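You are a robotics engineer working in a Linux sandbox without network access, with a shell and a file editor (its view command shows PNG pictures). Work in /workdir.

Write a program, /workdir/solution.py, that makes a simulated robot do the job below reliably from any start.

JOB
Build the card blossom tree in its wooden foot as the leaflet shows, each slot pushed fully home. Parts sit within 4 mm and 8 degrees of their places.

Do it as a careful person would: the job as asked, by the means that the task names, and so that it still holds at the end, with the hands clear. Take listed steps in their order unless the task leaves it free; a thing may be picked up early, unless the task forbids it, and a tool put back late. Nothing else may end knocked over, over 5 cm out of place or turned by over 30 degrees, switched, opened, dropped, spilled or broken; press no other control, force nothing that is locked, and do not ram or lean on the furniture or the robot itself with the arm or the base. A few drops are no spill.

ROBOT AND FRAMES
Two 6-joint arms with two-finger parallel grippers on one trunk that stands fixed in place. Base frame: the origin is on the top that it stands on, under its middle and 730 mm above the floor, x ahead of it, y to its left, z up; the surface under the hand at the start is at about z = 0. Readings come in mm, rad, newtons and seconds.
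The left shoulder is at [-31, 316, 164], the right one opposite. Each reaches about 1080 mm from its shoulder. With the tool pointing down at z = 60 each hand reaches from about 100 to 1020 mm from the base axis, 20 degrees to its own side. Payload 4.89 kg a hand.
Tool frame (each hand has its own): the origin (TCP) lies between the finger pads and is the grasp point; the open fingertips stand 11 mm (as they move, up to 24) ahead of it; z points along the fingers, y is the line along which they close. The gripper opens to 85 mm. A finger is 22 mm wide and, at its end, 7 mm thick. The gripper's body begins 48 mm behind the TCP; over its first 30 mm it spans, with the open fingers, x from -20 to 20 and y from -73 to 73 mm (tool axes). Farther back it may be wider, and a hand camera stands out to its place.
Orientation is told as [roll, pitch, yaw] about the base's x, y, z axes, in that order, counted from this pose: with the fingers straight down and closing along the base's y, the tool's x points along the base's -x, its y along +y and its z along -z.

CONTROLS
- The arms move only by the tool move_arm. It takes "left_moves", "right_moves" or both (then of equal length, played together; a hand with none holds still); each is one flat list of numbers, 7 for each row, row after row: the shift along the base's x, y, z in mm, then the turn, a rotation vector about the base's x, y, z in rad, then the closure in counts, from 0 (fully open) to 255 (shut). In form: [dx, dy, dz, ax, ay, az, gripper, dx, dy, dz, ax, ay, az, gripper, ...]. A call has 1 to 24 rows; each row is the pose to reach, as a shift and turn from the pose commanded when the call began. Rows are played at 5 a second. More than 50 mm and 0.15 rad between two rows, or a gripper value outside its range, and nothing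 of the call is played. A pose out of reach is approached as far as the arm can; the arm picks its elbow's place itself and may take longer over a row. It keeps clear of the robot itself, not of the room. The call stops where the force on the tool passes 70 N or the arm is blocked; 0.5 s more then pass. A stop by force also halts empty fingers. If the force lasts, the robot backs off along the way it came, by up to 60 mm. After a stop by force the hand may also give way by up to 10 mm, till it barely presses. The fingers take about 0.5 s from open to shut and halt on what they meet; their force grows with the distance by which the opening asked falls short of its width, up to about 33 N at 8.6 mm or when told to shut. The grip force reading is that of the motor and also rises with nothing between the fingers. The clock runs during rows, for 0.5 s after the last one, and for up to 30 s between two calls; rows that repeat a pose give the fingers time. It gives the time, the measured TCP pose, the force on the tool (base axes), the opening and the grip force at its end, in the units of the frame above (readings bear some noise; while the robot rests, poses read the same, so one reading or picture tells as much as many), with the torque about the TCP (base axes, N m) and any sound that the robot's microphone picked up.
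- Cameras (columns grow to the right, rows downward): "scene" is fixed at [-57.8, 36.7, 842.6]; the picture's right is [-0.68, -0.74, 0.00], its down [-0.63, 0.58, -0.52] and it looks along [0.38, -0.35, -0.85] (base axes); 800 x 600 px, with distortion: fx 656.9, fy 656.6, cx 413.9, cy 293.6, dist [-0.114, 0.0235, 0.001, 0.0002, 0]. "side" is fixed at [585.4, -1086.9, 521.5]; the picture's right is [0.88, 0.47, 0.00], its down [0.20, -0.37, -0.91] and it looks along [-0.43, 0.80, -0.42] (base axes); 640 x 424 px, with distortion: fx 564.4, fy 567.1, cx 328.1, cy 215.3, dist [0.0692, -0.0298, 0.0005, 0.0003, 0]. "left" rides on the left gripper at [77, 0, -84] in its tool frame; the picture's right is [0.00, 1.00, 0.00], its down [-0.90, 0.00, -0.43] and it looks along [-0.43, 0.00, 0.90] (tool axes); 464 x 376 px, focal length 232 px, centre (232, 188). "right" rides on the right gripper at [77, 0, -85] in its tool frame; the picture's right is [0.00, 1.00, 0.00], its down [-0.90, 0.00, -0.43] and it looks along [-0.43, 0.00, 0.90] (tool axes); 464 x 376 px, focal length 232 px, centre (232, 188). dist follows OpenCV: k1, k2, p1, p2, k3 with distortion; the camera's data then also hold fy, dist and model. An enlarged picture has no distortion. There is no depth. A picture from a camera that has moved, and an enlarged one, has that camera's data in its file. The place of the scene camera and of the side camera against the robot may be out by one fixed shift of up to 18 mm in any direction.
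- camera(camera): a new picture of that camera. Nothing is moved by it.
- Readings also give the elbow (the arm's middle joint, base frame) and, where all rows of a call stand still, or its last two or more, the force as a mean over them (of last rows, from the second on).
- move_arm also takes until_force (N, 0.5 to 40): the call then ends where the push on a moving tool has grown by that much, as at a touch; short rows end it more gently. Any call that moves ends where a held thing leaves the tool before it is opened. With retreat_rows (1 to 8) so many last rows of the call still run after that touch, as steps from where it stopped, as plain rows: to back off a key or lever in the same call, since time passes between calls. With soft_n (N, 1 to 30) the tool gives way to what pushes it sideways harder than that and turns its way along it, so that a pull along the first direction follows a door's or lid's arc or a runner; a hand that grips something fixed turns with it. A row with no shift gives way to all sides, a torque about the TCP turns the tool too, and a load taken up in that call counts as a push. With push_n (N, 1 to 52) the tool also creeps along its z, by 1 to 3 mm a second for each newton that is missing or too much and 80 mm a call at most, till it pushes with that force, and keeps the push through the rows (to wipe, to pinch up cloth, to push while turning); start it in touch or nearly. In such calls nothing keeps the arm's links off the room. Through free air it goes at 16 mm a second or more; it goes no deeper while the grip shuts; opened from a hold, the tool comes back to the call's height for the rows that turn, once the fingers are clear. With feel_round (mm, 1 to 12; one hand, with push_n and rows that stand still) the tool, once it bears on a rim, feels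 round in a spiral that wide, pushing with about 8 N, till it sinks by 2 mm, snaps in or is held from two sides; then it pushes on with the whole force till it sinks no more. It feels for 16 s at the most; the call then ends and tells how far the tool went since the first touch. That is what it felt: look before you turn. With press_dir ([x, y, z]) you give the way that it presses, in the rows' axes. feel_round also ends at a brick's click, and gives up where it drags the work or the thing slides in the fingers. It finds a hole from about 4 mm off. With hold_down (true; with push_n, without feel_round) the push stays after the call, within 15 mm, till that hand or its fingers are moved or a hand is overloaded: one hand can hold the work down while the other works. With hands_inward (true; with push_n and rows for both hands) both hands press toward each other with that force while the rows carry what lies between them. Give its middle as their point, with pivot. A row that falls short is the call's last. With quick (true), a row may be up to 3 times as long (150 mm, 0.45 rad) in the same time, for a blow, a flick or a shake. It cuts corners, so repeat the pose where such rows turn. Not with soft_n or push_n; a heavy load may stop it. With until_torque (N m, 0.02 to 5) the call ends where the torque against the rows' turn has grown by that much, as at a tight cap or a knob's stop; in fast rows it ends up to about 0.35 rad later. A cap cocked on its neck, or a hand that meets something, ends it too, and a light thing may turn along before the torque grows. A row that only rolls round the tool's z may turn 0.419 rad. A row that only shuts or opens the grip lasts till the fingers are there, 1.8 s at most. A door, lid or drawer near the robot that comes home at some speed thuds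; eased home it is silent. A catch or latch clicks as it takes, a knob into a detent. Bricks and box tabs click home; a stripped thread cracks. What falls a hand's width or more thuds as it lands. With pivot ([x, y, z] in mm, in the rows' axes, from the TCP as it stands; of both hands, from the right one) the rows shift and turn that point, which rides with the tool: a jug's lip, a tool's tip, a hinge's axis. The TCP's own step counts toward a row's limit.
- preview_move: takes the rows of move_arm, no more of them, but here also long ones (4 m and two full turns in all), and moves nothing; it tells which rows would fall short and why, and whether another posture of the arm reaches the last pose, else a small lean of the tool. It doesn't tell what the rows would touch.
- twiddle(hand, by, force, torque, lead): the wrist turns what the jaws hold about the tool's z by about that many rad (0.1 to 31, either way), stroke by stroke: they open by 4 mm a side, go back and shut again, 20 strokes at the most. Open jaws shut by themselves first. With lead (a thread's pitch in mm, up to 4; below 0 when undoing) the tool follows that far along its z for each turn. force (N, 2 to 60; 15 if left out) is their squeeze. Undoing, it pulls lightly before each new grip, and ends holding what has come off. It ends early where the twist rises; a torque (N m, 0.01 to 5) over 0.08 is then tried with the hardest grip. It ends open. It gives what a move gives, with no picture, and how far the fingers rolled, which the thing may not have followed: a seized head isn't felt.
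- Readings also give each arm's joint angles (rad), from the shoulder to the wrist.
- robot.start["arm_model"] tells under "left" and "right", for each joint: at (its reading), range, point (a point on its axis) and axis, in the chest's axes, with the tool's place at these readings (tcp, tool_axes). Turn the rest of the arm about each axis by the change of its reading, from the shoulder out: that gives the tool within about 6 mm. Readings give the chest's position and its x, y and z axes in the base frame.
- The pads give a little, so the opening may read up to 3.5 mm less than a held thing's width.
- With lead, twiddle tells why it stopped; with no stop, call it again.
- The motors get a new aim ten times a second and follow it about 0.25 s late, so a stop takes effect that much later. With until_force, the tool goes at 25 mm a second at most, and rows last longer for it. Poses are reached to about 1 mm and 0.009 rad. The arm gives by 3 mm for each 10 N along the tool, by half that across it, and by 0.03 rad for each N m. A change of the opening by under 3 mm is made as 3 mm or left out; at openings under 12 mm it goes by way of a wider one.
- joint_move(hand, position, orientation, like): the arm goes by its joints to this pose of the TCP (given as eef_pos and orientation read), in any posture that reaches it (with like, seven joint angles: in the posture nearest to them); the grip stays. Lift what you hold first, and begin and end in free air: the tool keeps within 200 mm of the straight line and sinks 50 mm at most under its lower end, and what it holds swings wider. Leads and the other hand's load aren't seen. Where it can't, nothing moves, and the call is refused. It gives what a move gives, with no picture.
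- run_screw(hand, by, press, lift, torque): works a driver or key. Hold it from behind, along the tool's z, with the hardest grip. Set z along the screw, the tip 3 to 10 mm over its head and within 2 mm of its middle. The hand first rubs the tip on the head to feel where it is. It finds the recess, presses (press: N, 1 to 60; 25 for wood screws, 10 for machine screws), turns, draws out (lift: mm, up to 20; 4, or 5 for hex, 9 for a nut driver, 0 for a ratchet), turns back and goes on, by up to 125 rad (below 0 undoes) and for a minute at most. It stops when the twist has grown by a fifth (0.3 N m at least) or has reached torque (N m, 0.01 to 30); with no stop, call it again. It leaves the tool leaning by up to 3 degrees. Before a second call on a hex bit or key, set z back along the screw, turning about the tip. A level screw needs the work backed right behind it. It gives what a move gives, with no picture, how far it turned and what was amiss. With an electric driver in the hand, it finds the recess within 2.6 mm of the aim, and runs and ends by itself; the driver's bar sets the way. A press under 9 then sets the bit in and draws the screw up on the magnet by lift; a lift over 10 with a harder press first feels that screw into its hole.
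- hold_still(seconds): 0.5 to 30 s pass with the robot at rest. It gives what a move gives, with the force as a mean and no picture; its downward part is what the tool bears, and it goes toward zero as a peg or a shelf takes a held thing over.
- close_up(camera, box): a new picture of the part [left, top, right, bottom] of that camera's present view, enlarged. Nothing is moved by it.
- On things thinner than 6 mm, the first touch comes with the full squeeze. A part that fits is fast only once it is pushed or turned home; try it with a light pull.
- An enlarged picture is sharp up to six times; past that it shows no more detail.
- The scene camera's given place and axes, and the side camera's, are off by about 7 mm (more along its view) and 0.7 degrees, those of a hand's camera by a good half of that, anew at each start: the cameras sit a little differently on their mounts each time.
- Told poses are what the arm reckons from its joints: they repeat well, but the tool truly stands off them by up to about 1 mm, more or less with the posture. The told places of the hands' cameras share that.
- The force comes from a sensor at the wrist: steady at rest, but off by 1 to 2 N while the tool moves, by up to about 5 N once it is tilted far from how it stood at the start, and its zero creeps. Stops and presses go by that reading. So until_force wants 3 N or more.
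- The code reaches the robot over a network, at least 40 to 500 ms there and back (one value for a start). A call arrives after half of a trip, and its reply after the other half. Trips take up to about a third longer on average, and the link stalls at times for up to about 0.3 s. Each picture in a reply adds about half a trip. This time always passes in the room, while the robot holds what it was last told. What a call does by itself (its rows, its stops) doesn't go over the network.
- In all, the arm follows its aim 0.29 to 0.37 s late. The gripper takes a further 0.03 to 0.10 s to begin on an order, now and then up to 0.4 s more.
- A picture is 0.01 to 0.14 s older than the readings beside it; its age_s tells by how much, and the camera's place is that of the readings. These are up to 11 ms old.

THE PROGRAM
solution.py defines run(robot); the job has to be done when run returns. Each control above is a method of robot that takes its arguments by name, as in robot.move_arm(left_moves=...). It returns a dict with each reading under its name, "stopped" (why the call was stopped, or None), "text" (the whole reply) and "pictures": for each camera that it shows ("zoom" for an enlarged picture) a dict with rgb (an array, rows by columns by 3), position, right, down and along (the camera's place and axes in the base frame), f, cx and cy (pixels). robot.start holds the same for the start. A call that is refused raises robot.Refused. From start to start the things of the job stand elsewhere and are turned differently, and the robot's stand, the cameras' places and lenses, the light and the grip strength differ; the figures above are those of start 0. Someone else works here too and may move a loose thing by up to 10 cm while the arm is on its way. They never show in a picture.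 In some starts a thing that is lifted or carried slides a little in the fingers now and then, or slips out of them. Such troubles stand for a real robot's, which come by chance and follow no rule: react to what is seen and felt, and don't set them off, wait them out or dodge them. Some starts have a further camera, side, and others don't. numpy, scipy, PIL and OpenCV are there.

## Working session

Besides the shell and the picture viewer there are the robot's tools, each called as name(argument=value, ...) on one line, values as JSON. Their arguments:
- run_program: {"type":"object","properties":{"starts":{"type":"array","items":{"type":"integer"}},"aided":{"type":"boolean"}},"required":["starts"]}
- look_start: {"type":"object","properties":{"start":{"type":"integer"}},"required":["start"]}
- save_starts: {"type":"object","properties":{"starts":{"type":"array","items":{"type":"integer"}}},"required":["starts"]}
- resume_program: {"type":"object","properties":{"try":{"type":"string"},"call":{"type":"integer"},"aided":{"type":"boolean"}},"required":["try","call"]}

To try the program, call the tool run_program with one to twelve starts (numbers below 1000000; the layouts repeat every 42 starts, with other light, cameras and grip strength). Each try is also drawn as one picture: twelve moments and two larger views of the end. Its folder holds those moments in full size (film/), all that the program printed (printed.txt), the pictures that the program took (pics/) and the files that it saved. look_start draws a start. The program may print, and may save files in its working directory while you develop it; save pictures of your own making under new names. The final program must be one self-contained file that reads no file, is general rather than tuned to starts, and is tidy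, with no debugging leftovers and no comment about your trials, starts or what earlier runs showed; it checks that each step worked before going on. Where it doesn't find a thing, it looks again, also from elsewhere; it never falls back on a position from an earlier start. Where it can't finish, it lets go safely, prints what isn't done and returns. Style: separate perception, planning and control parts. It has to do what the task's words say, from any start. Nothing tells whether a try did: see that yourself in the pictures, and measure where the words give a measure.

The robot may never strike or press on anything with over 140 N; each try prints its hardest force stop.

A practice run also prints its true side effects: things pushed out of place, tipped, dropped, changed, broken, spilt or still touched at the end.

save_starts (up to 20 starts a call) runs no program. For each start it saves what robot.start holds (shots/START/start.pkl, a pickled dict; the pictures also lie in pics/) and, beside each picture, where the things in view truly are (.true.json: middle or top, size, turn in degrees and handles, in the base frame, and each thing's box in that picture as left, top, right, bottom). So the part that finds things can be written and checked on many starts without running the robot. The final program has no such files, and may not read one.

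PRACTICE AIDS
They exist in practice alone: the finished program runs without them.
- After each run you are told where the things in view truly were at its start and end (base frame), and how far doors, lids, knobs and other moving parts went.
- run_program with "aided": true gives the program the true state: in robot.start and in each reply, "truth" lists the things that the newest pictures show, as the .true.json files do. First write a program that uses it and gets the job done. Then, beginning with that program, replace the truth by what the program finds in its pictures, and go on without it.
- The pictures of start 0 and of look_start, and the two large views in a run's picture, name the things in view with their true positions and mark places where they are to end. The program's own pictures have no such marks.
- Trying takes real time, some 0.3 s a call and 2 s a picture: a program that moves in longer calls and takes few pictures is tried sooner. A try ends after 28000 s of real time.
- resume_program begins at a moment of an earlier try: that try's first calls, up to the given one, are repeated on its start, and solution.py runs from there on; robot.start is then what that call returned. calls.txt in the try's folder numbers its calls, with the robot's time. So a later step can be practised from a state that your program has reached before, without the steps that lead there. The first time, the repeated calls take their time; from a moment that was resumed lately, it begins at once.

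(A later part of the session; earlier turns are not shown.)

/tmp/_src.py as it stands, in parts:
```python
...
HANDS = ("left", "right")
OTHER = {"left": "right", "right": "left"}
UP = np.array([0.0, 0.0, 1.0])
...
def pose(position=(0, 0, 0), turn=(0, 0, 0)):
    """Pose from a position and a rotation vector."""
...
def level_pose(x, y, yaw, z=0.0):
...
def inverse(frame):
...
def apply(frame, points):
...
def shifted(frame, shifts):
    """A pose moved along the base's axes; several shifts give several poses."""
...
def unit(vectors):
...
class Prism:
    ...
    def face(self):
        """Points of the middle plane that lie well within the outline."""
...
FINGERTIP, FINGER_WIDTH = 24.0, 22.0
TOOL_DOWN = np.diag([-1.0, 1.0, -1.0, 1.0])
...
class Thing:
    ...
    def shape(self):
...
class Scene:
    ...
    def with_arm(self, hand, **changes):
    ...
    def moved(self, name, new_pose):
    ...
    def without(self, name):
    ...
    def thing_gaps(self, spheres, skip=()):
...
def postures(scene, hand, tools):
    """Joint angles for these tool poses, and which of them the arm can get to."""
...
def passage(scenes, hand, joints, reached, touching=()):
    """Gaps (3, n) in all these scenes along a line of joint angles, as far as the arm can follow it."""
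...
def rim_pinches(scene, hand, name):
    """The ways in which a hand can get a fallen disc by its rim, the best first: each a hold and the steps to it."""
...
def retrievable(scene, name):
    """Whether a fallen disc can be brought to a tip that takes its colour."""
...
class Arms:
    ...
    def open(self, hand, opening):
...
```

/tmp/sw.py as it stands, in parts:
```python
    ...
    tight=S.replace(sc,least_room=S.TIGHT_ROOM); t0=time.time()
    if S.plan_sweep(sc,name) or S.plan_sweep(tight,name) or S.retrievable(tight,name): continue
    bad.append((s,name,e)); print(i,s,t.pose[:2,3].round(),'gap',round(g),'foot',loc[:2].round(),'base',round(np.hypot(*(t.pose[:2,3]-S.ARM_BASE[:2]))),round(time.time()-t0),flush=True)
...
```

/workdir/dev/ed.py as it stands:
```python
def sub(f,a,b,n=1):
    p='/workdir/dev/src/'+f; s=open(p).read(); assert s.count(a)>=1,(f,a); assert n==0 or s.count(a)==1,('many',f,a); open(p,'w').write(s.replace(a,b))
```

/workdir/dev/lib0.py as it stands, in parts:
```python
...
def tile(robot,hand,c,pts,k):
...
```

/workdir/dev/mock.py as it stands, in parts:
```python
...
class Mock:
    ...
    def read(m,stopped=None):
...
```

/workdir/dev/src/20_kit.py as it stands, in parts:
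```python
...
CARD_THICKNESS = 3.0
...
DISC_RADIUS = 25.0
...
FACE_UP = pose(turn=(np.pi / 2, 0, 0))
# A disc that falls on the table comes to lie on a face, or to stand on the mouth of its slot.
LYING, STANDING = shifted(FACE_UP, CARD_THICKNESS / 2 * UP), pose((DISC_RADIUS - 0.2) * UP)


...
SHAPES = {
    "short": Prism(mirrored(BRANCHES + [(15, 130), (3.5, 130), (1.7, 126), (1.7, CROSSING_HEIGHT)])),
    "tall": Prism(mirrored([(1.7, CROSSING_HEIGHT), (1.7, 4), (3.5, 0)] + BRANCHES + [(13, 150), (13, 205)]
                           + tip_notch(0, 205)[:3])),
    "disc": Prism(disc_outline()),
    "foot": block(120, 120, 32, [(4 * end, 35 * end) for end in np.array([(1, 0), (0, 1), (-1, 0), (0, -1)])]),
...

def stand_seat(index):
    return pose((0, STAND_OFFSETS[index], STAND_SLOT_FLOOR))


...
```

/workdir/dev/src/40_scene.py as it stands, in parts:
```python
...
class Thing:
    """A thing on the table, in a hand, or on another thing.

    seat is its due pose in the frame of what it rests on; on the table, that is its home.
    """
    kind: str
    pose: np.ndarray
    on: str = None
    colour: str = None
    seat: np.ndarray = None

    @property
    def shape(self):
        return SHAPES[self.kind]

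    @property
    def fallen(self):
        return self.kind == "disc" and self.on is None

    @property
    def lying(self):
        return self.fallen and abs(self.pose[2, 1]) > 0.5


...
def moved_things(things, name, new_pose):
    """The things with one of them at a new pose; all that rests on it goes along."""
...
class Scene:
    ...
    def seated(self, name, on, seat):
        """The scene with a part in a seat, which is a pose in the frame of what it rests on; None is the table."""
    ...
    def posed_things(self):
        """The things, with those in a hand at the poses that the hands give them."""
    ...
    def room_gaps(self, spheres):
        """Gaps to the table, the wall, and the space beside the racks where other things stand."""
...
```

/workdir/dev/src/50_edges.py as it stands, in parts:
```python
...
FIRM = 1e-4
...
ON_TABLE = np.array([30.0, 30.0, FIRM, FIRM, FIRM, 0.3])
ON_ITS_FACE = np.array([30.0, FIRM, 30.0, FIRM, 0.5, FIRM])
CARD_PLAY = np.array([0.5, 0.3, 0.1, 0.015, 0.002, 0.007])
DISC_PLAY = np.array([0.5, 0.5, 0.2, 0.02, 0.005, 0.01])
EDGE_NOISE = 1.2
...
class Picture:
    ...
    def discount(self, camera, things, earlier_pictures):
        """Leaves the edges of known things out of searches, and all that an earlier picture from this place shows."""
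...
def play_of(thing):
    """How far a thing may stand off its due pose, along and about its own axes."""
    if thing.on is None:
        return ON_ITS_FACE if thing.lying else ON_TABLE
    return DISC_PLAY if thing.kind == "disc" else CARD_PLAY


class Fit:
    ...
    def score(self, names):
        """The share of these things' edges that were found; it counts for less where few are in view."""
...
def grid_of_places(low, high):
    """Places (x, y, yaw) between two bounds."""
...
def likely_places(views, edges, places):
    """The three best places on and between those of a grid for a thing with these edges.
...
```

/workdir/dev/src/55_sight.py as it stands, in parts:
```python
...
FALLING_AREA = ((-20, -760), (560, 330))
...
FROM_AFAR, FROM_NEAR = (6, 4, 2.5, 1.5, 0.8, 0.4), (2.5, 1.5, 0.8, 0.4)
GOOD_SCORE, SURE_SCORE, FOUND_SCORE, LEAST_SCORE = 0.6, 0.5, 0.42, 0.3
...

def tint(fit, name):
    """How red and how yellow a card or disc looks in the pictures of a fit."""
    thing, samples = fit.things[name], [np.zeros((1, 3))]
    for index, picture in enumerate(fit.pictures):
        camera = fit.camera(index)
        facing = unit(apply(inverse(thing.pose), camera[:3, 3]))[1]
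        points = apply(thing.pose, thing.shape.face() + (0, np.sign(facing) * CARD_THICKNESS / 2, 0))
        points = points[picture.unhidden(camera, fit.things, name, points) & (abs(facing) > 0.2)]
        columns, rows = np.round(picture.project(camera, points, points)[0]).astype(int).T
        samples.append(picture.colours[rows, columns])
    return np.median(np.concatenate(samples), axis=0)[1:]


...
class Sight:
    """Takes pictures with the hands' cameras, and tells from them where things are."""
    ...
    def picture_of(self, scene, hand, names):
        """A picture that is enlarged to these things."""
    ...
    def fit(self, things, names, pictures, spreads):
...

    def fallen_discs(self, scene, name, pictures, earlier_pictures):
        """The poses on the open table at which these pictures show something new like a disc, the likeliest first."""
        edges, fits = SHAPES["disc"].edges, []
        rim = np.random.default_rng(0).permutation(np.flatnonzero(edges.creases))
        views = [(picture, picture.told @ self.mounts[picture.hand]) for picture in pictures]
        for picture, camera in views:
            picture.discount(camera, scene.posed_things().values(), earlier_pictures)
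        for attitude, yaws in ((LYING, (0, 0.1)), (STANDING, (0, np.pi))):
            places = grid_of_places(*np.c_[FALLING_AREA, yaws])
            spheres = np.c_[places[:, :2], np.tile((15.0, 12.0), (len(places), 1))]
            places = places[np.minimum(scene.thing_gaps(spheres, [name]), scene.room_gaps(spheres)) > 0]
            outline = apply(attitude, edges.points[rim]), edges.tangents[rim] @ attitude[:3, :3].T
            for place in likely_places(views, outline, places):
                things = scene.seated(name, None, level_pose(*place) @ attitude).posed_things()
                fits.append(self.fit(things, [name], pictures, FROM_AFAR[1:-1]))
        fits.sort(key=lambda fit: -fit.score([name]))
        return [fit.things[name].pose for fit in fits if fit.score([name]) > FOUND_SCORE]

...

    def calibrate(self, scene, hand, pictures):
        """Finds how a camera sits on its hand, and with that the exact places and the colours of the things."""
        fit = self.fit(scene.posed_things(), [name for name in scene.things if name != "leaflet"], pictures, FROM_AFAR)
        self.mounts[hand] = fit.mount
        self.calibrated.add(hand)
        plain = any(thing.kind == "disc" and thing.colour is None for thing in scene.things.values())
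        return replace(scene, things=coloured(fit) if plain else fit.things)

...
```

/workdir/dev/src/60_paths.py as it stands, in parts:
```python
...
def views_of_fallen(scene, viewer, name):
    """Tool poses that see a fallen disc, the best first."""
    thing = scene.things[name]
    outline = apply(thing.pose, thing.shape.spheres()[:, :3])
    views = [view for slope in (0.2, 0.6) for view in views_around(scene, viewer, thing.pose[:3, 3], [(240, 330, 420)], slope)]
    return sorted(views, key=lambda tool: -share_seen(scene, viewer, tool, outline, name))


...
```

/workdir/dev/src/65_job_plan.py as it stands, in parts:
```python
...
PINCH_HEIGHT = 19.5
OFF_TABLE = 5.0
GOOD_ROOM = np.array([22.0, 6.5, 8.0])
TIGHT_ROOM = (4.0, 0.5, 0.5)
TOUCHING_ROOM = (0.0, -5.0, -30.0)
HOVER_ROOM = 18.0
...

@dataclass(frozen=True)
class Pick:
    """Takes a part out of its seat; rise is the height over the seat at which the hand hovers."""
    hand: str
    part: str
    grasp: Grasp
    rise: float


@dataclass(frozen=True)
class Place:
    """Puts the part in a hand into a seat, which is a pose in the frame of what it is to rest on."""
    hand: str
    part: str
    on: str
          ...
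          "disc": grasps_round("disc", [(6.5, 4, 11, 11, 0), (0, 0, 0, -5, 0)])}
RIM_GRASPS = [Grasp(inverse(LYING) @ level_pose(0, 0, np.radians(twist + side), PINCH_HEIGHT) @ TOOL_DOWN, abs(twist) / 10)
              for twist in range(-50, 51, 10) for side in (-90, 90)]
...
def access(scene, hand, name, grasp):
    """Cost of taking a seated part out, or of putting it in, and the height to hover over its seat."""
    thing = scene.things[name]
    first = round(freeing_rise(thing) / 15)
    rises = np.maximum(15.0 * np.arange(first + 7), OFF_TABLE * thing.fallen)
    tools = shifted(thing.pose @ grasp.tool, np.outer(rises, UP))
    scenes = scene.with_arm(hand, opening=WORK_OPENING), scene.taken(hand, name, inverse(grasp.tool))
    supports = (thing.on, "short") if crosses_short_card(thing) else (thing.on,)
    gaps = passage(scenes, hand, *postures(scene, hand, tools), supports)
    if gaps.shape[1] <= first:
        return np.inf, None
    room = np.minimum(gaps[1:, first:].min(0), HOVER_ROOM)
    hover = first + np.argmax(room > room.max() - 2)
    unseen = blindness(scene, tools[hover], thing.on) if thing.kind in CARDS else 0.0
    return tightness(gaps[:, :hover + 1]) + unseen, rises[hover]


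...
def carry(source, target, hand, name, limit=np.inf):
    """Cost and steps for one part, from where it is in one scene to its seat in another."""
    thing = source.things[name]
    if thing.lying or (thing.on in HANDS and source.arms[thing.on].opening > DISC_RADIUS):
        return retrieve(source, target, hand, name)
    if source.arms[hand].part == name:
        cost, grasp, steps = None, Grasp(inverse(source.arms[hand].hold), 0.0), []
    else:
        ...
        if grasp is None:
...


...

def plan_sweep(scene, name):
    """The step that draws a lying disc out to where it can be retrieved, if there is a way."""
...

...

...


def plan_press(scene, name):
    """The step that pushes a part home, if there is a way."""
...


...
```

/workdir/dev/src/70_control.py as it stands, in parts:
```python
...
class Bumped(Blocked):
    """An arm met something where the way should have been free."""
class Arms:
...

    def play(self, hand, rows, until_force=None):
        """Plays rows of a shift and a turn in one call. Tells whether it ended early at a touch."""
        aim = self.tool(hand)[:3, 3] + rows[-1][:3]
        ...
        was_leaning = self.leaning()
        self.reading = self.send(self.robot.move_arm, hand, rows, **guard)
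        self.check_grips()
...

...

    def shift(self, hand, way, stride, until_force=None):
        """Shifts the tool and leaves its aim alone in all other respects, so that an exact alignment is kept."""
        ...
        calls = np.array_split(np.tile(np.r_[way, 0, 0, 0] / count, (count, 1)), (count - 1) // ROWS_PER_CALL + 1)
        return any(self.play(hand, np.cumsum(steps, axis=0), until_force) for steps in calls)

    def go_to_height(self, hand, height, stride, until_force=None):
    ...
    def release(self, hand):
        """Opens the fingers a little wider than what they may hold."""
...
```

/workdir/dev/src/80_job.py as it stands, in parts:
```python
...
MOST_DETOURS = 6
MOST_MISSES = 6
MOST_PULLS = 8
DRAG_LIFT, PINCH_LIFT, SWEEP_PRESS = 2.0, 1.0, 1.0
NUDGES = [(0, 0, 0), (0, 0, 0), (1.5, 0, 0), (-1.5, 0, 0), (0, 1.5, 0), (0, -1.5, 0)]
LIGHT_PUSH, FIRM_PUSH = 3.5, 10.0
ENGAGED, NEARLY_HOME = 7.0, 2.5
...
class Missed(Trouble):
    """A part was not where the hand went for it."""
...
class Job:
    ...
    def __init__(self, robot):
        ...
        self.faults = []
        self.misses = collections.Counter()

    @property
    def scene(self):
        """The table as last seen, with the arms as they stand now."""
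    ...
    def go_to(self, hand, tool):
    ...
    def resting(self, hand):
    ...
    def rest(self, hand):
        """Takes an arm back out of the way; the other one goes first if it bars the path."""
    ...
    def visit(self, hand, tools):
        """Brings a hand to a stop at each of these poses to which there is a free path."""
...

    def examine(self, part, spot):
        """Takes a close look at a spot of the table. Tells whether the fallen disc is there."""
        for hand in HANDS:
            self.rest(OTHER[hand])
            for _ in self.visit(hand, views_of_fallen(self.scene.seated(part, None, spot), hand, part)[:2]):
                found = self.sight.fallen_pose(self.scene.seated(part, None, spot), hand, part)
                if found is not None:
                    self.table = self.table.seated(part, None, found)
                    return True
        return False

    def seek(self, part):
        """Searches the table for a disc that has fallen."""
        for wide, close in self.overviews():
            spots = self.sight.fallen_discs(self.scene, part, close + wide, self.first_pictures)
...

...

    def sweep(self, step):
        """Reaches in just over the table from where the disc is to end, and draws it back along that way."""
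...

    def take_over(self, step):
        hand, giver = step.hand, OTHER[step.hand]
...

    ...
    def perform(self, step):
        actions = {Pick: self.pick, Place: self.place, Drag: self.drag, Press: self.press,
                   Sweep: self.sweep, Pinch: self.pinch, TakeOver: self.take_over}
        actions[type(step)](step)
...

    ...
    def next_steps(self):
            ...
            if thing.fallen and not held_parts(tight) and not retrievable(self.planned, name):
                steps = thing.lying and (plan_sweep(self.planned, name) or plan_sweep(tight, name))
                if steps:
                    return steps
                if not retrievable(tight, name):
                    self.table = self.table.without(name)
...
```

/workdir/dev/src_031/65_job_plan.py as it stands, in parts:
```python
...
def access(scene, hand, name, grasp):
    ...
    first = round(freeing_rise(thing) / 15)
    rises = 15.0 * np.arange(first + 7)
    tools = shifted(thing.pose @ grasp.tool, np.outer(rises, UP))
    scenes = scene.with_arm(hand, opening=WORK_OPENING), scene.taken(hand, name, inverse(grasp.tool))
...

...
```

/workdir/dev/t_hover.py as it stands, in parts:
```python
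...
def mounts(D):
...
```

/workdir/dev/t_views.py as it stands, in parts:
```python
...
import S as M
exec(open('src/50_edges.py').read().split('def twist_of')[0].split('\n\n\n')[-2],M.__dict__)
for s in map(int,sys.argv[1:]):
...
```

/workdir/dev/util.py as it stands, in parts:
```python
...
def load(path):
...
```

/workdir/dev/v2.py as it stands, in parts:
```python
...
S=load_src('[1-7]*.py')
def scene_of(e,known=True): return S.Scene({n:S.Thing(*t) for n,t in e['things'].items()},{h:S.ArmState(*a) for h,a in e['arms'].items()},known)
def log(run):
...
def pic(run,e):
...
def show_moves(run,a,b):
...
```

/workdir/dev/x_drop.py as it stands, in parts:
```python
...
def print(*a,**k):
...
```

```bash
cd /workdir/dev; ./py <<'E'
import itertools
F=pickle.load(open('/tmp/falls_a.pkl.bad','rb'))+pickle.load(open('/tmp/falls_b.pkl.bad','rb'))
for s,name,e in F:
    sc=S.replace(scene_of(e),least_room=S.TIGHT_ROOM); fr=sc.things[name].pose
    tools=np.array([S.level_pose(*fr[:2,3],yaw,3)@S.pose((sg*o,0,0),(0,sg*l,0))@S.pose((-sg*np.sign(l)*11,0,24))@S.TOOL_DOWN for o in (0,12) for l in (0,.35,.6,.85) for sg in (1,-1) for yaw in np.arange(24)*np.pi/12])
    def can(hand,tool,shifts):
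        shut,line=sc.without(name).with_arm(hand,opening=0.),S.shifted(tool,shifts+5*S.UP); return S.passage([shut],hand,*S.postures(sc,hand,line)).shape[1]==len(shifts)
    T=[(h,t) for t in tools for h in S.HANDS if can(h,t,np.zeros((1,3)))]
    n=np.zeros(5,int)
    for d,a in itertools.product((30,60,110,170,240),np.arange(32)*np.pi/16):
        way=d*np.array([np.cos(a),np.sin(a),0]); sh=np.linspace(0*way,way,d//10)
        g=sc.thing_gaps(np.c_[fr[:3,3]+sh,np.full(len(sh),25.)],[name])
        if not g.min()>min(g[0],3)-1: continue
        n[0]+=1; end=sc.moved(name,S.shifted(fr,way))
        p=any(S.rim_pinches(end,h,name) for h in S.HANDS); n[1]+=p
        f=any(can(h,t,np.r_[sh,way+np.outer((20,40,60),S.UP)]) for h,t in T[:60]); n[2]+=f
        if p and f: n[3]+=1; n[4]+=n[4]==0 and S.retrievable(end,name)
    print(s,fr[:2,3].round(),len(T),'free,pinch,follow,both,retr',n,flush=True)
E
```

```text
0 [ 242. -257.] 14 free,pinch,follow,both,retr [37  2 21  2  1]
0 [ 264. -265.] 7 free,pinch,follow,both,retr [26  4 16  4  1]
0 [ 160. -396.] 0 free,pinch,follow,both,retr [126  13   0   0   0]
0 [ 397. -311.] 36 free,pinch,follow,both,retr [30 11 27  9  1]
2 [ 326. -148.] 265 free,pinch,follow,both,retr [37 29 27 26  1]
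2 [  86. -322.] 0 free,pinch,follow,both,retr [110  14   0   0   0]
4 [ 325. -245.] 14 free,pinch,follow,both,retr [43 12 29  3  0]
5 [ 377. -267.] 5 free,pinch,follow,both,retr [27  3 12  2  1]
6 [ 370. -264.] 31 free,pinch,follow,both,retr [9 0 9 0 0]
6 [ 267. -275.] 9 free,pinch,follow,both,retr [21  1  8  0  0]
6 [ 391. -268.] 10 free,pinch,follow,both,retr [6 0 3 0 0]
11 [327. -65.] 29 free,pinch,follow,both,retr [3 1 1 0 0]
15 [446.  87.] 50 free,pinch,follow,both,retr [7 1 5 1 1]
15 [425.  53.] 11 free,pinch,follow,both,retr [5 0 2 0 0]
16 [271. -85.] 42 free,pinch,follow,both,retr [22  8 18  6  1]
18 [374. -49.] 19 free,pinch,follow,both,retr [14  6  5  2  1]
18 [328. 209.] 0 free,pinch,follow,both,retr [122  25   0   0   0]
18 [451. -67.] 53 free,pinch,follow,both,retr [13  3  8  1  1]
19 [  25. -100.] 5 free,pinch,follow,both,retr [93 33 14  3  1]
19 [ 224. -239.] 139 free,pinch,follow,both,retr [107  72  95  72   0]
```

```bash
cd /workdir/dev; cp -r src src_035; python - <<'E'
from ed import sub
sub('20_kit.py','''# A disc that falls on the table comes to lie on a face, or to stand on the mouth of its slot.
LYING, STANDING = shifted(FACE_UP, CARD_THICKNESS / 2 * UP), pose((DISC_RADIUS - 0.2) * UP)
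''','')
sub('20_kit.py','''def stand_seat(index):''','''def resting(tilt):
    """Pose of a disc that lies, leans or stands on the table, tilted from flat by an angle."""
    return pose((DISC_RADIUS * np.sin(tilt) + CARD_THICKNESS / 2 * np.cos(tilt)) * UP, (np.pi / 2 - tilt, 0, 0))


def stand_seat(index):''')
sub('40_scene.py','''    @property
    def lying(self):
        return self.fallen and abs(self.pose[2, 1]) > 0.5
''','''    @property
    def tilt(self):
        """The angle between the face of a card or disc and the table."""
        return np.arccos(min(abs(self.pose[2, 1]), 1))

    @property
    def lying(self):
        return self.fallen and self.tilt < 0.15
''')
sub('50_edges.py','''ON_ITS_FACE = np.array([30.0, FIRM, 30.0, FIRM, 0.5, FIRM])
''','''ON_ITS_FACE = np.array([30.0, FIRM, 30.0, FIRM, 0.5, FIRM])
ON_ITS_RIM = np.array([10.0, 10.0, 10.0, 0.3, 0.3, 0.3])
''')
sub('50_edges.py','''    if thing.on is None:
        return ON_ITS_FACE if thing.lying else ON_TABLE
''','''    if thing.fallen:
        return ON_ITS_FACE if thing.lying else ON_ITS_RIM
    if thing.on is None:
        return ON_TABLE
''')
s=open('src/55_sight.py').read()
a=s.index('    def fallen_discs('); b=s.index('    def calibrate(')
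s=s[:a]+'''    def disc_fits(self, scene, name, pictures, area, tilts):
        """Fits of a fallen disc within an area of the open table, begun at these tilts; the best first."""
        edges, fits = SHAPES["disc"].edges, []
        rim = np.random.default_rng(0).permutation(np.flatnonzero(edges.creases))
        views = [(picture, picture.told @ self.mounts[picture.hand]) for picture in pictures]
        for tilt in tilts:
            attitude = resting(tilt)
            places = grid_of_places(*np.c_[area, (0, 2 * np.pi if tilt else 0.1)])
            centres = np.c_[places[:, :2], np.tile((attitude[2, 3], 0.0), (len(places), 1))]
            gaps = scene.thing_gaps(centres, [name])
            propped = gaps < DISC_RADIUS + 15 if 0 < tilt < np.pi / 2 else True
            places = places[(gaps > 0) & (scene.room_gaps(centres) > 0) & propped]
            outline = apply(attitude, edges.points[rim]), edges.tangents[rim] @ attitude[:3, :3].T
            for place in likely_places(views, outline, places) if len(places) else ():
                things = scene.seated(name, None, level_pose(*place) @ attitude).posed_things()
                fits.append(self.fit(things, [name], pictures, FROM_AFAR[1:-1]))
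        return sorted(fits, key=lambda fit: -fit.score([name]))

    def fallen_discs(self, scene, name, pictures, earlier_pictures):
        """The poses on the open table at which these pictures show something new like a disc, the likeliest first."""
        for picture in pictures:
            picture.discount(picture.told @ self.mounts[picture.hand], scene.posed_things().values(), earlier_pictures)
        fits = self.disc_fits(scene, name, pictures, FALLING_AREA, np.radians((0, 30, 60, 90)))
        return [fit.things[name].pose for fit in fits if fit.score([name]) > FOUND_SCORE]

    def fallen_pose(self, scene, name, pictures):
        """The exact pose of a fallen disc that these pictures show from close by; None if it proves to be no disc."""
        area = scene.things[name].pose[:2, 3] + [(-24, -24), (25, 25)]
        for rough in self.disc_fits(scene, name, pictures, area, np.radians((0, 20, 45, 70, 90)))[:1]:
            thing = rough.things[name]
            frame = level_pose(*thing.pose[:2, 3], 0) @ resting(0) if thing.lying else thing.pose
            turned = [moved_things(rough.things, name, frame @ pose(turn=(0, turn, 0))) for turn in np.arange(24) * np.pi / 12]
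            best = max((self.fit(things, [name], pictures, FROM_NEAR) for things in turned), key=lambda fit: fit.score([name]))
            self.dbg = (rough.score([name]), best.score([name]), best.things[name])
            if best.score([name]) > FOUND_SCORE:
                return best.things[name].pose
        return None

'''+s[b:]
open('src/55_sight.py','w').write(s)
sub('65_job_plan.py','inverse(LYING) @','inverse(resting(0)) @')
E
grep -n "LYING\|STANDING" src/*.py *.py | cut -c1-120
cat > t_fpose.py <<'E'
from v2 import *
for run,pairs in eval(sys.argv[1]):
    L=[e for e in log(run) if 'fallen_pose' in e['by']]
    for idx in pairs:
        E=[L[i] for i in idx]; sc=scene_of(E[-1]); name=[n for n,t in sc.things.items() if t.fallen][-1]
        s=S.Sight(None); s.calibrated=set(S.HANDS); s.mounts[E[0]['hand']]=E[0]['mount']; s.dbg=None; t0=time.time()
        r=s.fallen_pose(sc,name,[pic(run,e) for e in E])
        print(run,[e['n'] for e in E],sc.things[name].pose[:3,3].round(),'->',*(() if s.dbg is None else (np.round(s.dbg[:2],2),s.dbg[2].pose[:3,3].round(1),'tilt',round(np.degrees(s.dbg[2].tilt)))),round(time.time()-t0),flush=True)
E
export OMP_NUM_THREADS=1 OPENBLAS_NUM_THREADS=1
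python t_fpose.py "[('035_start1',[(0,),(1,2),(3,4),(5,),(7,8),(9,10)]),('035_start8',[(0,),(1,2),(3,4)])]" > /tmp/o1 2>&1 &
python t_fpose.py "[('035_start2',[(0,),(1,2),(3,4)]),('035_start9',[(0,),(1,2),(3,4),(5,6),(7,8),(9,10),(11,12)])]" > /tmp/o2 2>&1; wait; cat /tmp/o1 /tmp/o2
```

```text
mk_falls.py:14:        then=then.seated(pick.part,None,S.level_pose(*p,rng.random()*6.28)@S.LYING)
mock_drop.py:16:                m.lying=S.level_pose(*p,rng.random()*6.28)@(S.LYING if rng.random()<.8 else S.STANDING);
t_fallen.py:13:            p=a+(b-a)*rng.random()+rng.normal(0,50,2); P=S.level_pose(*p,rng.random()*6.28)@S.LYING
035_start1 [280] [ 278. -470.    1.] -> [0.59 0.57] [ 278.5 -467.9    1.5] tilt 0 8
035_start1 [322, 328] [ 436. -403.    1.] -> [0.59 0.68] [ 417.9 -410.9    1.5] tilt 0 4
035_start1 [338, 342] [ 436. -403.    1.] -> [0.62 0.69] [ 418.7 -411.1    1.5] tilt 0 5
035_start1 [375] [ 418. -412.    1.] -> [0.58 0.64] [ 418.5 -410.4    1.5] tilt 0 3
035_start1 [693, 697] [242. -29.  25.] -> [0.59 0.47] [241.1 -28.8  28.5] tilt 79 9
035_start1 [707, 711] [242. -29.  25.] -> [0.63 0.54] [242.8 -28.2  21.3] tilt 84 9
035_start8 [235] [ 452. -127.    2.] -> [0.63 0.61] [ 451.5 -126.9    2.4] tilt 22 6
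035_start8 [353, 357] [ 328. -120.   25.] -> [0.61 0.52] [ 328.6 -119.8   25.1] tilt 78 9
035_start8 [367, 371] [ 328. -120.   25.] -> [0.64 0.55] [ 327.6 -117.1   11.6] tilt 87 8
035_start2 [342] [ 265. -478.   25.] -> [0.58 0.51] [ 263.5 -479.    21.5] tilt 65 5
035_start2 [430, 434] [ 265. -477.   25.] -> [0. 0.] [ 230.2 -511.8    1.5] tilt 0 5
035_start2 [444, 448] [ 265. -477.   25.] -> [0. 0.] [ 230.2 -511.8    1.5] tilt 0 8
035_start9 [265] [373.  53.   2.] -> [0.62 0.6 ] [373.   53.3   1.5] tilt 0 3
035_start9 [386, 392] [401.  99.   1.] -> [0.65 0.69] [399.6  97.2  14.3] tilt 30 11
035_start9 [404, 408] [401.  99.   1.] -> [0.64 0.69] [398.4  97.2  14.6] tilt 30 12
035_start9 [440, 446] [401.  99.   2.] -> [0.65 0.68] [399.8  97.   14.3] tilt 30 9
035_start9 [456, 460] [401.  99.   2.] -> [0.65 0.69] [398.3  97.2  14.7] tilt 30 12
035_start9 [468, 472] [200. 326.   2.] -> [0.37 0.32] [204.5 302.3   1.5] tilt 0 3
035_start9 [480, 484] [200. 326.   2.] -> [0.4  0.28] [206.4 336.3  11.6] tilt 87 5
```

```bash
cd /workdir/dev; python - <<'E'
from ed import sub
sub('50_edges.py','ON_ITS_RIM = np.array([10.0, 10.0, 10.0, 0.3, 0.3, 0.3])','ON_ITS_RIM = np.array([10.0, 10.0, 0.1, 0.01, FIRM, 0.3])')
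s=open('src/55_sight.py').read()
a=s.index('    def fallen_pose('); b=s.index('    def calibrate(')
s=s[:a]+'''    def fallen_pose(self, scene, name, pictures):
        """The exact pose of a fallen disc, with the slot of one that lies flat; None if it proves to be no disc."""
        area = scene.things[name].pose[:2, 3] + [(-24, -24), (25, 25)]
        fits = self.disc_fits(scene, name, pictures, area, np.linspace(0, np.pi / 2, 7))
        self.dbg = [(round(f.score([name]),2), round(np.degrees(f.things[name].tilt)), f.things[name].pose[:3,3].round().tolist()) for f in fits[:4]]
        if not fits or fits[0].score([name]) < SURE_SCORE:
            return None
        things, frame = fits[0].things, fits[0].things[name].pose
        if things[name].lying:
            fits = [self.fit(moved_things(things, name, frame @ pose(turn=(0, turn, 0))), [name], pictures, FROM_NEAR)
                    for turn in np.arange(24) * np.pi / 12]
        return max(fits, key=lambda fit: fit.score([name])).things[name].pose

'''+s[b:]
open('src/55_sight.py','w').write(s)
E
sed -i "s/print(run,\[e.*/print(run[4:],[e['n'] for e in E],*[f'{a}:{b}:{c}'.replace('.0','').replace(' ','') for a,b,c in s.dbg],round(time.time()-t0),flush=True)/" t_fpose.py
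export OMP_NUM_THREADS=1 OPENBLAS_NUM_THREADS=1
python t_fpose.py "[('035_start1',[(0,),(1,2),(3,4),(5,),(7,8),(9,10)]),('035_start8',[(0,),(1,2),(3,4)])]" > /tmp/o1 2>&1 &
python t_fpose.py "[('035_start2',[(0,)]),('035_start9',[(0,),(1,2),(3,4),(9,10),(11,12)]),('035_start7',[(0,),(1,),(2,)]),('035_start13',[(0,),(2,3)])]" > /tmp/o2 2>&1; wait; cat /tmp/o1 /tmp/o2
```

```text
start1 [280] 0.54:14:[271,-472,-10] 0.54:9:[282,-464,10] 0.52:57:[277,-469,-5] 0.5:0:[279,-468,2] 8
start1 [322, 328] 0.59:0:[418,-411,2] 0.43:83:[430,-395,25] 0.42:84:[430,-396,25] 0.26:90:[441,-417,25] 4
start1 [338, 342] 0.62:0:[419,-411,2] 0.4:89:[409,-436,25] 0.38:89:[403,-432,25] 0.37:90:[402,-433,25] 4
start1 [375] 0.58:0:[419,-410,2] 0.46:78:[424,-403,25] 0.29:89:[398,-396,25] 0.25:0:[443,-399,1] 3
start1 [693, 697] 0.66:87:[242,-29,25] 0.66:88:[242,-29,25] 0.56:78:[241,-29,25] 0.52:76:[255,-55,25] 12
start1 [707, 711] 0.64:84:[243,-28,25] 0.64:83:[243,-28,25] 0.64:78:[242,-28,24] 0.63:77:[241,-29,23] 14
start8 [235] 0.64:31:[452,-126,9] 0.59:17:[452,-127,4] 0.59:41:[455,-128,18] 0.58:30:[451,-127,10] 6
start8 [353, 357] 0.62:83:[330,-120,25] 0.62:75:[327,-120,22] 0.61:83:[330,-120,25] 0.6:77:[328,-120,23] 11
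start8 [367, 371] 0.65:86:[329,-121,25] 0.62:87:[329,-120,24] 0.55:74:[318,-139,25] 0.55:80:[327,-119,23] 11
start2 [342] 0.59:90:[265,-478,25] 0.57:90:[265,-478,25] 0.56:64:[264,-479,22] 0.55:56:[262,-479,21] 7
start9 [265] 0.62:0:[374,53,2] 0.2:0:[383,79,1] 0.19:0:[396,35,2] 08:90:[416,41,25] 2
start9 [386, 392] 0.65:30:[399,96,14] 0.65:30:[400,96,15] 0.65:29:[398,98,15] 0.64:29:[399,95,13] 10
start9 [404, 408] 0.64:30:[399,96,15] 0.63:34:[400,97,19] 0.62:30:[399,96,15] 0.62:24:[398,97,11] 16
start9 [468, 472] 0.38:90:[230,315,25] 0.38:90:[230,315,25] 0.37:0:[204,302,2] 0.36:89:[177,313,25] 3
start9 [480, 484] 0.38:0:[202,305,2] 0.38:87:[209,336,25] 0.36:87:[210,335,25] 0.33:0:[223,354,2] 2
start7 [223] 0.63:11:[439,-213,11] 0.56:30:[440,-213,10] 0.55:30:[440,-214,11] 0.55:12:[439,-214,10] 6
start7 [237] 0.63:11:[419,-165,9] 0.56:11:[419,-165,9] 0.56:28:[419,-164,9] 0.56:13:[420,-165,9] 8
start7 [377] 0.64:0:[324,-79,2] 0.64:12:[325,-77,8] 0.59:12:[324,-78,7] 0.57:87:[304,-107,25] 6
start13 [218] 0.64:0:[390,-2,2] 0.27:88:[414,-18,25] 0.22:0:[402,25,1] 0.2:90:[437,-13,25] 2
start13 [509, 513] 0.71:0:[134,-81,2] 0.69:12:[135,-80,5] 0.68:24:[135,-82,9] 0.64:31:[136,-82,14] 13
```

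```bash
cd /workdir/dev; python - <<'E'
from ed import sub
s=open('src/55_sight.py').read()
a=s.index('    def fallen_pose('); b=s.index('    def calibrate(')
s=s[:a]+'''    def fallen_pose(self, scene, name, pictures):
        """The exact pose of a fallen disc, with the slot of one that lies flat; None if it proves to be no disc."""
        area = scene.things[name].pose[:2, 3] + [(-24, -24), (25, 25)]
        fits = self.disc_fits(scene, name, pictures, area, np.linspace(0, np.pi / 2, 7))[:1]
        if not fits or fits[0].score([name]) < SURE_SCORE:
            return None
        found = fits[0].things[name]
        if found.lying:
            turned = [level_pose(*found.pose[:2, 3], yaw) @ resting(0) for yaw in np.arange(24) * np.pi / 12]
            fits = [self.fit(moved_things(fits[0].things, name, frame), [name], pictures, FROM_NEAR) for frame in turned]
        return max(fits, key=lambda fit: fit.score([name])).things[name].pose

'''+s[b:]
open('src/55_sight.py','w').write(s)
sub('55_sight.py','''        return sorted(fits, key=lambda fit: -fit.score([name]))
''','''        return sorted(fits, key=lambda fit: oddness(fit.things[name]) - fit.score([name]))
''')
sub('55_sight.py','''def tint(fit, name):''','''def oddness(disc):
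    """How much the pose of a fallen disc speaks against a fit: most lie flat, and all touch the table."""
    return 0.06 * (not disc.lying) + 0.02 * abs(disc.pose[2, 3] - resting(disc.tilt)[2, 3])


def tint(fit, name):''')
sub('60_paths.py','for slope in (0.2, 0.6) for view','for slope in (0.5, 0.2) for view')
# planning
sub('65_job_plan.py','''OFF_TABLE = 5.0
''','''OFF_TABLE = 5.0
STEEP = 0.8
STROKE_RISE = 60.0
''')
sub('65_job_plan.py','''@dataclass(frozen=True)
class Sweep:
    """Draws a lying disc along a way over the table, with the tool at a pose that sets a fingertip on it."""
    hand: str
    part: str
    tool: np.ndarray
    way: np.ndarray
    rise: float
''','''@dataclass(frozen=True)
class Topple:
    """Pushes a fallen disc over with shut fingers, from a tool pose along a way, so that it comes to lie at a goal."""
    hand: str
    part: str
    tool: np.ndarray
    way: np.ndarray
    goal: np.ndarray


@dataclass(frozen=True)
class Sweep(Topple):
    """Draws a fallen disc over the table, with the tool at a pose that sets the fingertips on it."""
''')
sub('65_job_plan.py','''    rises = np.maximum(15.0 * np.arange(first + 7), OFF_TABLE * thing.fallen)
''','''    rises = 15.0 * np.arange(first + 7)
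''')
sub('65_job_plan.py','if thing.lying or (thing.on in HANDS and','if thing.fallen or (thing.on in HANDS and')
s=open('src/65_job_plan.py').read()
a=s.index('def plan_sweep('); b=s.index('def plan_press(')
s=s[:a]+'''def touches_at(point, asides):
    """Hands and tool poses with which shut fingers reach down to a point, or so far beside it; the most upright first."""
    leans, yaws = (0, 0.35, -0.35, 0.6, -0.6, 0.85, -0.85), np.arange(24) * np.pi / 12
    return [(hand, level_pose(*point[:2], yaw, point[2]) @ pose((np.sign(lean) * aside, 0, 0), (0, lean, 0))
             @ pose((-np.sign(lean) * FINGER_WIDTH / 2, 0, FINGERTIP)) @ TOOL_DOWN)
            for aside, lean, yaw, hand in itertools.product(asides, leans, yaws, HANDS)]


def able_to_follow(scene, touches, shifts):
    """Those touches from which the shut fingers are free to make these shifts."""
    for hand, tool in touches:
        shut = scene.with_arm(hand, opening=0.0)
        if passage([shut], hand, *postures(scene, hand, shifted(tool, shifts))).shape[1] == len(shifts):
            yield hand, tool


def room_for_disc(scene, name, centres):
    """The gaps around a disc that lies at each of these places."""
    return scene.thing_gaps(np.c_[centres, np.full(len(centres), DISC_RADIUS)], [name])


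def plan_topple(scene, name):
    """The step that lays a standing or steeply leaning disc flat, if there is a way."""
    thing, rises = scene.things[name], np.outer(np.linspace(0, STROKE_RISE, 4), UP)
    centre, overhang = thing.pose[:3, 3], DISC_RADIUS * np.cos(thing.tilt)
    upper_faces = [face for face in (thing.pose[:3, 1], -thing.pose[:3, 1]) if face[2] > -0.25]
    falls = [(outward, centre * (1, 1, 0) + (overhang + DISC_RADIUS) * outward)
             for outward in unit(upper_faces * np.array([1, 1, 0]))]
    for outward, goal in sorted(falls, key=lambda fall: -room_for_disc(scene, name, [fall[1]])[0]):
        way, behind_top = (2 * overhang + 50) * outward, centre + (centre[2] - 9) * UP - (overhang + 22) * outward
        touches = able_to_follow(scene, touches_at(behind_top, [0]), rises)
        for hand, tool in able_to_follow(scene.without(name), touches, np.r_[np.linspace(0 * way, way, 6), way + rises]):
            return [Topple(hand, name, tool, way, pose(goal) @ resting(0))]
    return []


def plan_sweep(scene, name):
    """The step that draws a lying or slightly leaning disc to where it can be retrieved, or else into the open."""
    thing, others = scene.things[name], scene.without(name)
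    flat = thing.pose if thing.lying else level_pose(*thing.pose[:2, 3], 0) @ resting(0)
    raised = (thing.pose[2, 3] - flat[2, 3] + 14 * np.tan(thing.tilt)) * UP
    touches = touches_at(flat[:3, 3] + (CARD_THICKNESS / 2 + OFF_TABLE) * UP, (0, 12))
    touches = list(able_to_follow(others, touches, np.array([0 * raised, raised])))
    most_room, steps = room_for_disc(scene, name, [flat[:3, 3]])[0] + 10, []
    for distance, direction in itertools.product((35, 60, 110, 170, 240) if touches else (), np.arange(32) * np.pi / 16):
        way = distance * np.array([np.cos(direction), np.sin(direction), 0])
        line, goal = np.linspace(0 * way, way, distance // 10 + 1), shifted(flat, way)
        gaps = room_for_disc(scene, name, flat[:3, 3] + line)
        if gaps.min() < min(gaps[0], 3) - 1 or gaps[-1] < 8:
            continue
        will_do = retrievable(scene.moved(name, goal), name)
        if will_do or gaps[-1] > most_room:
            shifts = np.r_[line, way + np.outer(np.linspace(0, STROKE_RISE, 4), UP) + raised]
            for hand, tool in itertools.islice(able_to_follow(others, touches, shifts), 1):
                most_room, steps = gaps[-1], [Sweep(hand, name, shifted(tool, raised), way, goal)]
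                if will_do:
                    return steps
    return steps


def plan_stroke(scene, name):
    """The step that brings a fallen disc nearer to being retrieved, if there is a way."""
    return plan_topple(scene, name) if scene.things[name].tilt > STEEP else plan_sweep(scene, name)


'''+s[b:]
open('src/65_job_plan.py','w').write(s)
# control
sub('70_control.py','''    def play(self, hand, rows, until_force=None):
''','''    def play(self, hand, rows, until_force=None, **options):
''')
sub('70_control.py','hand, rows, **guard)','hand, rows, **guard, **options)')
sub('70_control.py','def shift(self, hand, way, stride, until_force=None):','def shift(self, hand, way, stride, until_force=None, **options):')
sub('70_control.py','np.cumsum(steps, axis=0), until_force) for steps in calls)','np.cumsum(steps, axis=0), until_force, **options) for steps in calls)')
s=open('src/80_job.py').read()
a=s.index('    def sweep('); b=s.index('    def take_over(')
s=s[:a]+'''    def reach_down(self, hand, tool):
        """Lowers shut fingers to a pose."""
        self.rest(OTHER[hand])
        self.arms.open(hand, 0.0)
        self.go_to(hand, shifted(tool, STROKE_RISE * UP))
        if self.arms.shift(hand, -STROKE_RISE * UP, 6.0, 6.0):
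            raise Bumped(f"the {hand} hand met something")

    def end_stroke(self, step):
        """Lifts the fingers, and finds the disc that they have moved."""
        self.arms.shift(step.hand, STROKE_RISE * UP, 9.0)
        self.arms.release(step.hand)
        if not self.examine(step.part, step.goal):
            raise Missed(step.part)

    def topple(self, step):
        self.reach_down(step.hand, step.tool)
        self.arms.shift(step.hand, step.way, 4.0, FIRM_PUSH)
        self.end_stroke(step)

    def sweep(self, step):
        """Reaches in from where the disc is to end, presses on it and draws it back along that way."""
        hand = step.hand
        self.reach_down(hand, shifted(step.tool, step.way))
        if self.arms.shift(hand, -step.way, 5.0, 6.0):
            raise Bumped(f"the {hand} hand met something")
        self.arms.go_to_height(hand, PINCH_HEIGHT - 8, 1.0, LIGHT_PUSH)
        self.arms.shift(hand, step.way, 3.0, push_n=SWEEP_PUSH, press_dir=[0, 0, -1])
        self.end_stroke(step)

'''+s[b:]
a=s.index('    def examine('); b=s.index('    def seek(')
s=s[:a]+'''    def examine(self, part, spot):
        """Takes a close look at a spot of the table from two sides. Tells whether the fallen disc is there."""
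        for hand in HANDS:
            self.rest(OTHER[hand])
            views = self.visit(hand, views_of_fallen(self.scene.seated(part, None, spot), hand, part))
            pictures = [self.sight.picture_of(self.scene.seated(part, None, spot), hand, [part])
                        for _ in itertools.islice(views, 2)]
            found = self.sight.fallen_pose(self.scene.seated(part, None, spot), part, pictures) if pictures else None
            if found is not None:
                self.table = self.table.seated(part, None, found)
                return True
        return False

'''+s[b:]
open('src/80_job.py','w').write(s)
sub('80_job.py','DRAG_LIFT, PINCH_LIFT, SWEEP_PRESS = 2.0, 1.0, 1.0','DRAG_LIFT, PINCH_LIFT = 2.0, 1.0')
sub('80_job.py','LIGHT_PUSH, FIRM_PUSH = 3.5, 10.0','LIGHT_PUSH, SWEEP_PUSH, FIRM_PUSH = 3.5, 5.0, 10.0')
sub('80_job.py','Sweep: self.sweep, Pinch','Topple: self.topple, Sweep: self.sweep, Pinch')
sub('80_job.py','''                steps = thing.lying and (plan_sweep(self.planned, name) or plan_sweep(tight, name))
                if steps:
                    return steps
''','''                self.strokes[name] += 1
                steps = self.strokes[name] <= MOST_STROKES and (plan_stroke(self.planned, name) or plan_stroke(tight, name))
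                if steps:
                    return steps
''')
sub('80_job.py','''        self.misses = collections.Counter()
''','''        self.misses, self.strokes = collections.Counter(), collections.Counter()
''')
sub('80_job.py','''MOST_MISSES = 6
''','''MOST_MISSES = 6
MOST_STROKES = 6
''')
E
sed -i 's/S.LYING/S.resting(0)/; s/S.STANDING/S.resting(np.pi\/2)/' mk_falls.py mock_drop.py
sed -i 's/S.plan_sweep(sc,name) or S.plan_sweep(tight,name)/ok(sc) or ok(tight)/; s/^F=pickle.load(open(sys.argv\[1\],.rb.)); bad=\[\]/&\ndef ok(x,d=0):\n    st=S.plan_sweep(x,name)\n    if not st: return False\n    y=x.moved(name,st[0].goal); print("  ",i,d,st[0].way.round(),round(time.time()-t0)); return S.retrievable(y,name) or (d<2 and ok(y,d+1))/' /tmp/sw.py
export OMP_NUM_THREADS=1 OPENBLAS_NUM_THREADS=1; timeout 560 python /tmp/sw.py /tmp/falls_a.pkl.bad > /tmp/o1 2>&1 & timeout 560 python /tmp/sw.py /tmp/falls_b.pkl.bad > /tmp/o2 2>&1; wait; cat /tmp/o1 /tmp/o2
```

```text
   0 0 [-108.  -21.    0.] 3
   1 0 [-110.    0.    0.] 3
2 0 [ 160. -396.] gap 59 foot [-143.   70.] base 103 1
   3 0 [35.  0.  0.] 2
   4 0 [ -0. -35.   0.] 5
   4 0 [35.  0.  0.] 11
5 2 [  86. -322.] gap 48 foot [-133.  -32.] base 101 2
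6 4 [ 325. -245.] gap 28 foot [136.  10.] base 318 7
   7 0 [12. 59.  0.] 3
8 6 [ 370. -264.] gap 3 foot [-44.  88.] base 347 4
   9 0 [-55. -23.   0.] 6
   9 1 [-25.  25.   0.] 7
10 6 [ 391. -268.] gap 17 foot [-28. 102.] base 364 3
11
0 11 [327. -65.] gap 1 foot [-86.   8.] base 444 4
   1 0 [-13. -32.   0.] 2
   1 0 [-13. -32.   0.] 5
1 15 [446.  87.] gap 0 foot [-128.  -51.] base 637 7
2 15 [425.  53.] gap 8 foot [-93. -31.] base 597 3
   3 0 [-32.  13.   0.] 3
   4 0 [-110.    0.    0.] 3
5 18 [328. 209.] gap 43 foot [ -61. -357.] base 683 2
6 18 [451. -67.] gap 18 foot [-103.  -58.] base 526 6
   7 0 [-50. -33.   0.] 24
   8 0 [35.  0.  0.] 7
   8 0 [35.  0.  0.] 22
8 19 [ 224. -239.] gap 49 foot [134.  42.] base 244 30
9
```

```bash
cd /workdir/dev; head -14 ../runs/035_start1/printed.txt; ./py <<'E'
show_moves('035_start1',281,322)
print()
show_moves('035_start13',514,545)
E
```

```text
  drop at [ 398. -200.  256.] call 174
Setback: disc 4 of rack5 does not sit well.
Setback: the hand missed disc 4 of rack5.
  fallen l [ 278. -470.    1.] [ 278.5 -467.9    1.5]
  sweep r [157.  65.   0.] lean 49 call 280
  fallen l [ 436. -403.    1.] None
  fallen l [ 436. -403.    1.] None
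  fallen r [ 436. -403.    1.] None
  fallen r [ 436. -403.    1.] None
Setback: the hand missed disc 4 of rack5.
  fallen l [ 418. -412.    1.] [ 418.5 -410.4    1.5]
  pinch 50.0
Setback: the hand missed disc 4 of rack5.
  fallen l [187. -89.   2.] [187.5 -89.    1.5]
282 l send<travel<withdrawn<rest [-257.57, 638.33, 493.85] 22 [45.4, 182.6, 651.0] [0.2, -0.5, -0.1] 16.8 
284 l send<travel<withdrawn<rest [-199.89, 136.08, 0.55] 10 [-154.1, 319.1, 651.4] [0.2, -0.5, 0.3] 16.8 
285 r send<open<sweep<perform<build [0.0, 0.0, 0.0] 2 [-154.1, -318.0, 651.1] [-0.3, 0.1, 0.3] 0.0 
287 r send<travel<go_to<sweep [60.62, 8.99, 40.92] 5 [-94.0, -309.3, 692.1] [-0.3, 0.4, 0.3] 0.0 
289 r send<travel<go_to<sweep [532.82, -18.67, -370.03] 21 [439.0, -327.9, 322.5] [0.5, -0.5, 1.7] 0.0 
291 r send<travel<go_to<sweep [7.38, -74.97, -180.4] 7 [446.1, -402.2, 141.8] [0.6, -1.0, 1.7] 0.0 
293 r send<travel<go_to<sweep [0.28, -0.67, -49.7] 4 [446.5, -403.6, 92.0] [0.9, -0.8, 1.6] 0.0 
294 r send<shift<sweep<perform<build [-0.0, -0.0, -60.0] 11 [446.6, -403.6, 31.7] [0.5, -0.7, 1.5] 0.0 
295 r send<shift<sweep<perform<build [-78.53, -32.53, -0.0] 17 [368.5, -435.9, 31.6] [0.9, -0.5, 1.3] 0.0 
296 r send<shift<sweep<perform<build [-78.53, -32.53, -0.0] 17 [289.6, -468.5, 32.1] [1.0, -0.7, 1.4] 0.0 
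297 r send<shift<sweep<perform<build [-0.0, -0.0, -10.0] 11 [289.6, -468.5, 26.6] [0.8, -0.9, 2.8] 0.0 stopped in row 10 (right hand)
298 r send<shift<sweep<perform<build [-0.0, -0.0, -1.0] 2 [289.6, -468.5, 26.5] [0.2, -0.9, 5.6] 0.0 
299 r send<shift<sweep<perform<build [80.36, 33.28, 0.0] 22 [369.7, -435.5, 26.4] [-1.3, -2.1, 6.7] 0.0 
300 r send<shift<sweep<perform<build [76.7, 31.77, 0.0] 21 [446.5, -403.3, 26.7] [-1.4, -1.4, 6.3] 0.0 
301 r send<shift<sweep<perform<build [0.0, 0.0, 60.0] 7 [447.0, -403.0, 85.4] [0.7, -0.5, 1.3] 0.0 
302 r send<open<release<sweep<perform [0.0, 0.0, 0.0] 2 [446.6, -403.4, 85.2] [1.0, -0.6, 1.2] 16.8 
304 r send<travel<withdrawn<rest [0.0, 0.0, 50.0] 4 [446.9, -403.4, 135.7] [0.4, -0.9, 1.4] 16.8 
306 r send<travel<withdrawn<rest [-50.59, -27.81, 202.79] 7 [396.3, -431.0, 338.5] [0.7, -0.9, 1.3] 16.8 
308 r send<travel<withdrawn<rest [-206.79, 277.26, 177.59] 13 [189.0, -154.0, 516.0] [-0.2, -0.6, 0.6] 16.8 
310 r send<travel<withdrawn<rest [-258.26, -173.16, 159.58] 13 [-68.6, -327.5, 674.7] [-0.3, 0.7, 0.0] 16.8 
312 r send<travel<withdrawn<rest [-85.89, 8.82, -23.15] 5 [-154.8, -318.1, 652.6] [-0.1, -0.5, 0.5] 16.8 
314 l send<travel<visit<examine [51.48, -71.25, 0.05] 16 [-102.5, 247.4, 651.2] [0.0, -0.2, -0.2] 16.8 
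316 l send<travel<visit<examine [73.74, -47.24, 0.3] 16 [-29.2, 200.7, 652.1] [-0.1, -0.6, 0.1] 16.8 
318 l send<travel<visit<examine [86.72, -17.9, -0.55] 16 [57.8, 182.7, 651.0] [-0.1, -0.6, 0.0] 16.8 
320 l send<travel<visit<examine [377.8, -551.84, -494.54] 22 [435.3, -369.1, 157.0] [0.6, -0.7, -0.1] 16.8 

514 l send<open<pinch<perform<build [0.0, 0.0, 0.0] 2 [108.5, -86.0, 245.3] [0.4, 0.2, 0.0] 57.9 
516 l send<travel<go_to<approach [25.68, 5.15, -55.8] 7 [134.3, -81.1, 188.7] [0.2, 0.2, 0.7] 57.9 
519 l send<shift<go_to_height<approach<pinch [-0.0, -0.0, -119.3] 10 [134.4, -80.7, 70.1] [0.6, -0.1, 0.8] 57.9 
522 l send<slide<align<approach [0.04, 0.33, -0.6] 1 [134.4, -80.7, 68.9] [0.4, 0.1, 0.6] 57.9 
524 l send<shift<go_to_height<pinch<perform [-0.0, -0.0, -43.4] 11 [134.6, -81.0, 25.7] [0.1, 0.1, 0.6] 57.9 
525 l send<shift<go_to_height<pinch<perform [-0.0, -0.0, -14.2] 15 [134.4, -80.3, 19.5] [0.1, 0.5, 1.7] 57.9 stopped in row 10 (left hand):
526 l send<shift<pinch<perform<build [0.0, 0.0, 1.0] 1 [134.6, -80.7, 20.4] [0.6, 0.1, 0.4] 57.9 
527 l send<open<grip<pinch<perform [0.0, 0.0, 0.0] 2 [134.2, -81.1, 21.3] [-0.1, 0.4, 3.5] 49.9 
529 l send<shift<lift<pinch<perform [0.0, 0.0, 50.0] 8 [133.9, -80.6, 70.2] [0.4, 0.3, 0.6] 9.6 stopped in row 8 (left hand): 
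530 l send<shift<go_to_height<rise<back_off [0.0, 0.0, 120.0] 12 [133.9, -80.0, 190.6] [0.6, 0.3, 0.6] 0.0 
531 l send<shift<go_to_height<rise<back_off [0.0, 0.0, 120.0] 13 [133.7, -80.0, 310.5] [0.8, 0.1, -0.1] 0.0 
532 l send<open<pinch<perform<build [0.0, 0.0, 0.0] 2 [133.7, -80.0, 310.3] [0.4, -0.1, -0.2] 58.4 
534 l send<travel<go_to<approach [0.48, -0.85, -120.8] 7 [134.5, -81.5, 189.5] [0.4, 0.1, 0.6] 58.4 
537 l send<shift<go_to_height<approach<pinch [-0.0, -0.0, -120.1] 11 [134.9, -81.4, 69.6] [0.4, 0.1, 0.6] 58.4 
540 l send<slide<align<approach [-1.46, -1.73, -0.1] 1 [132.6, -82.7, 69.6] [1.0, 0.2, 0.8] 58.4 
542 l send<shift<align<approach<pinch [0.69, -0.21, -0.0] 1 [133.7, -82.7, 69.7] [1.0, 0.1, 0.4] 58.4 
544 l send<shift<go_to_height<pinch<perform [-0.0, -0.0, -44.2] 12 [133.8, -83.6, 25.3] [0.6, 0.0, 0.6] 58.4 
545 l send<shift<go_to_height<pinch<perform [-0.0, -0.0, -13.8] 14 [133.9, -83.0, 19.2] [0.3, 0.4, 1.3] 58.9 stopped in row 8 (left hand): 
```

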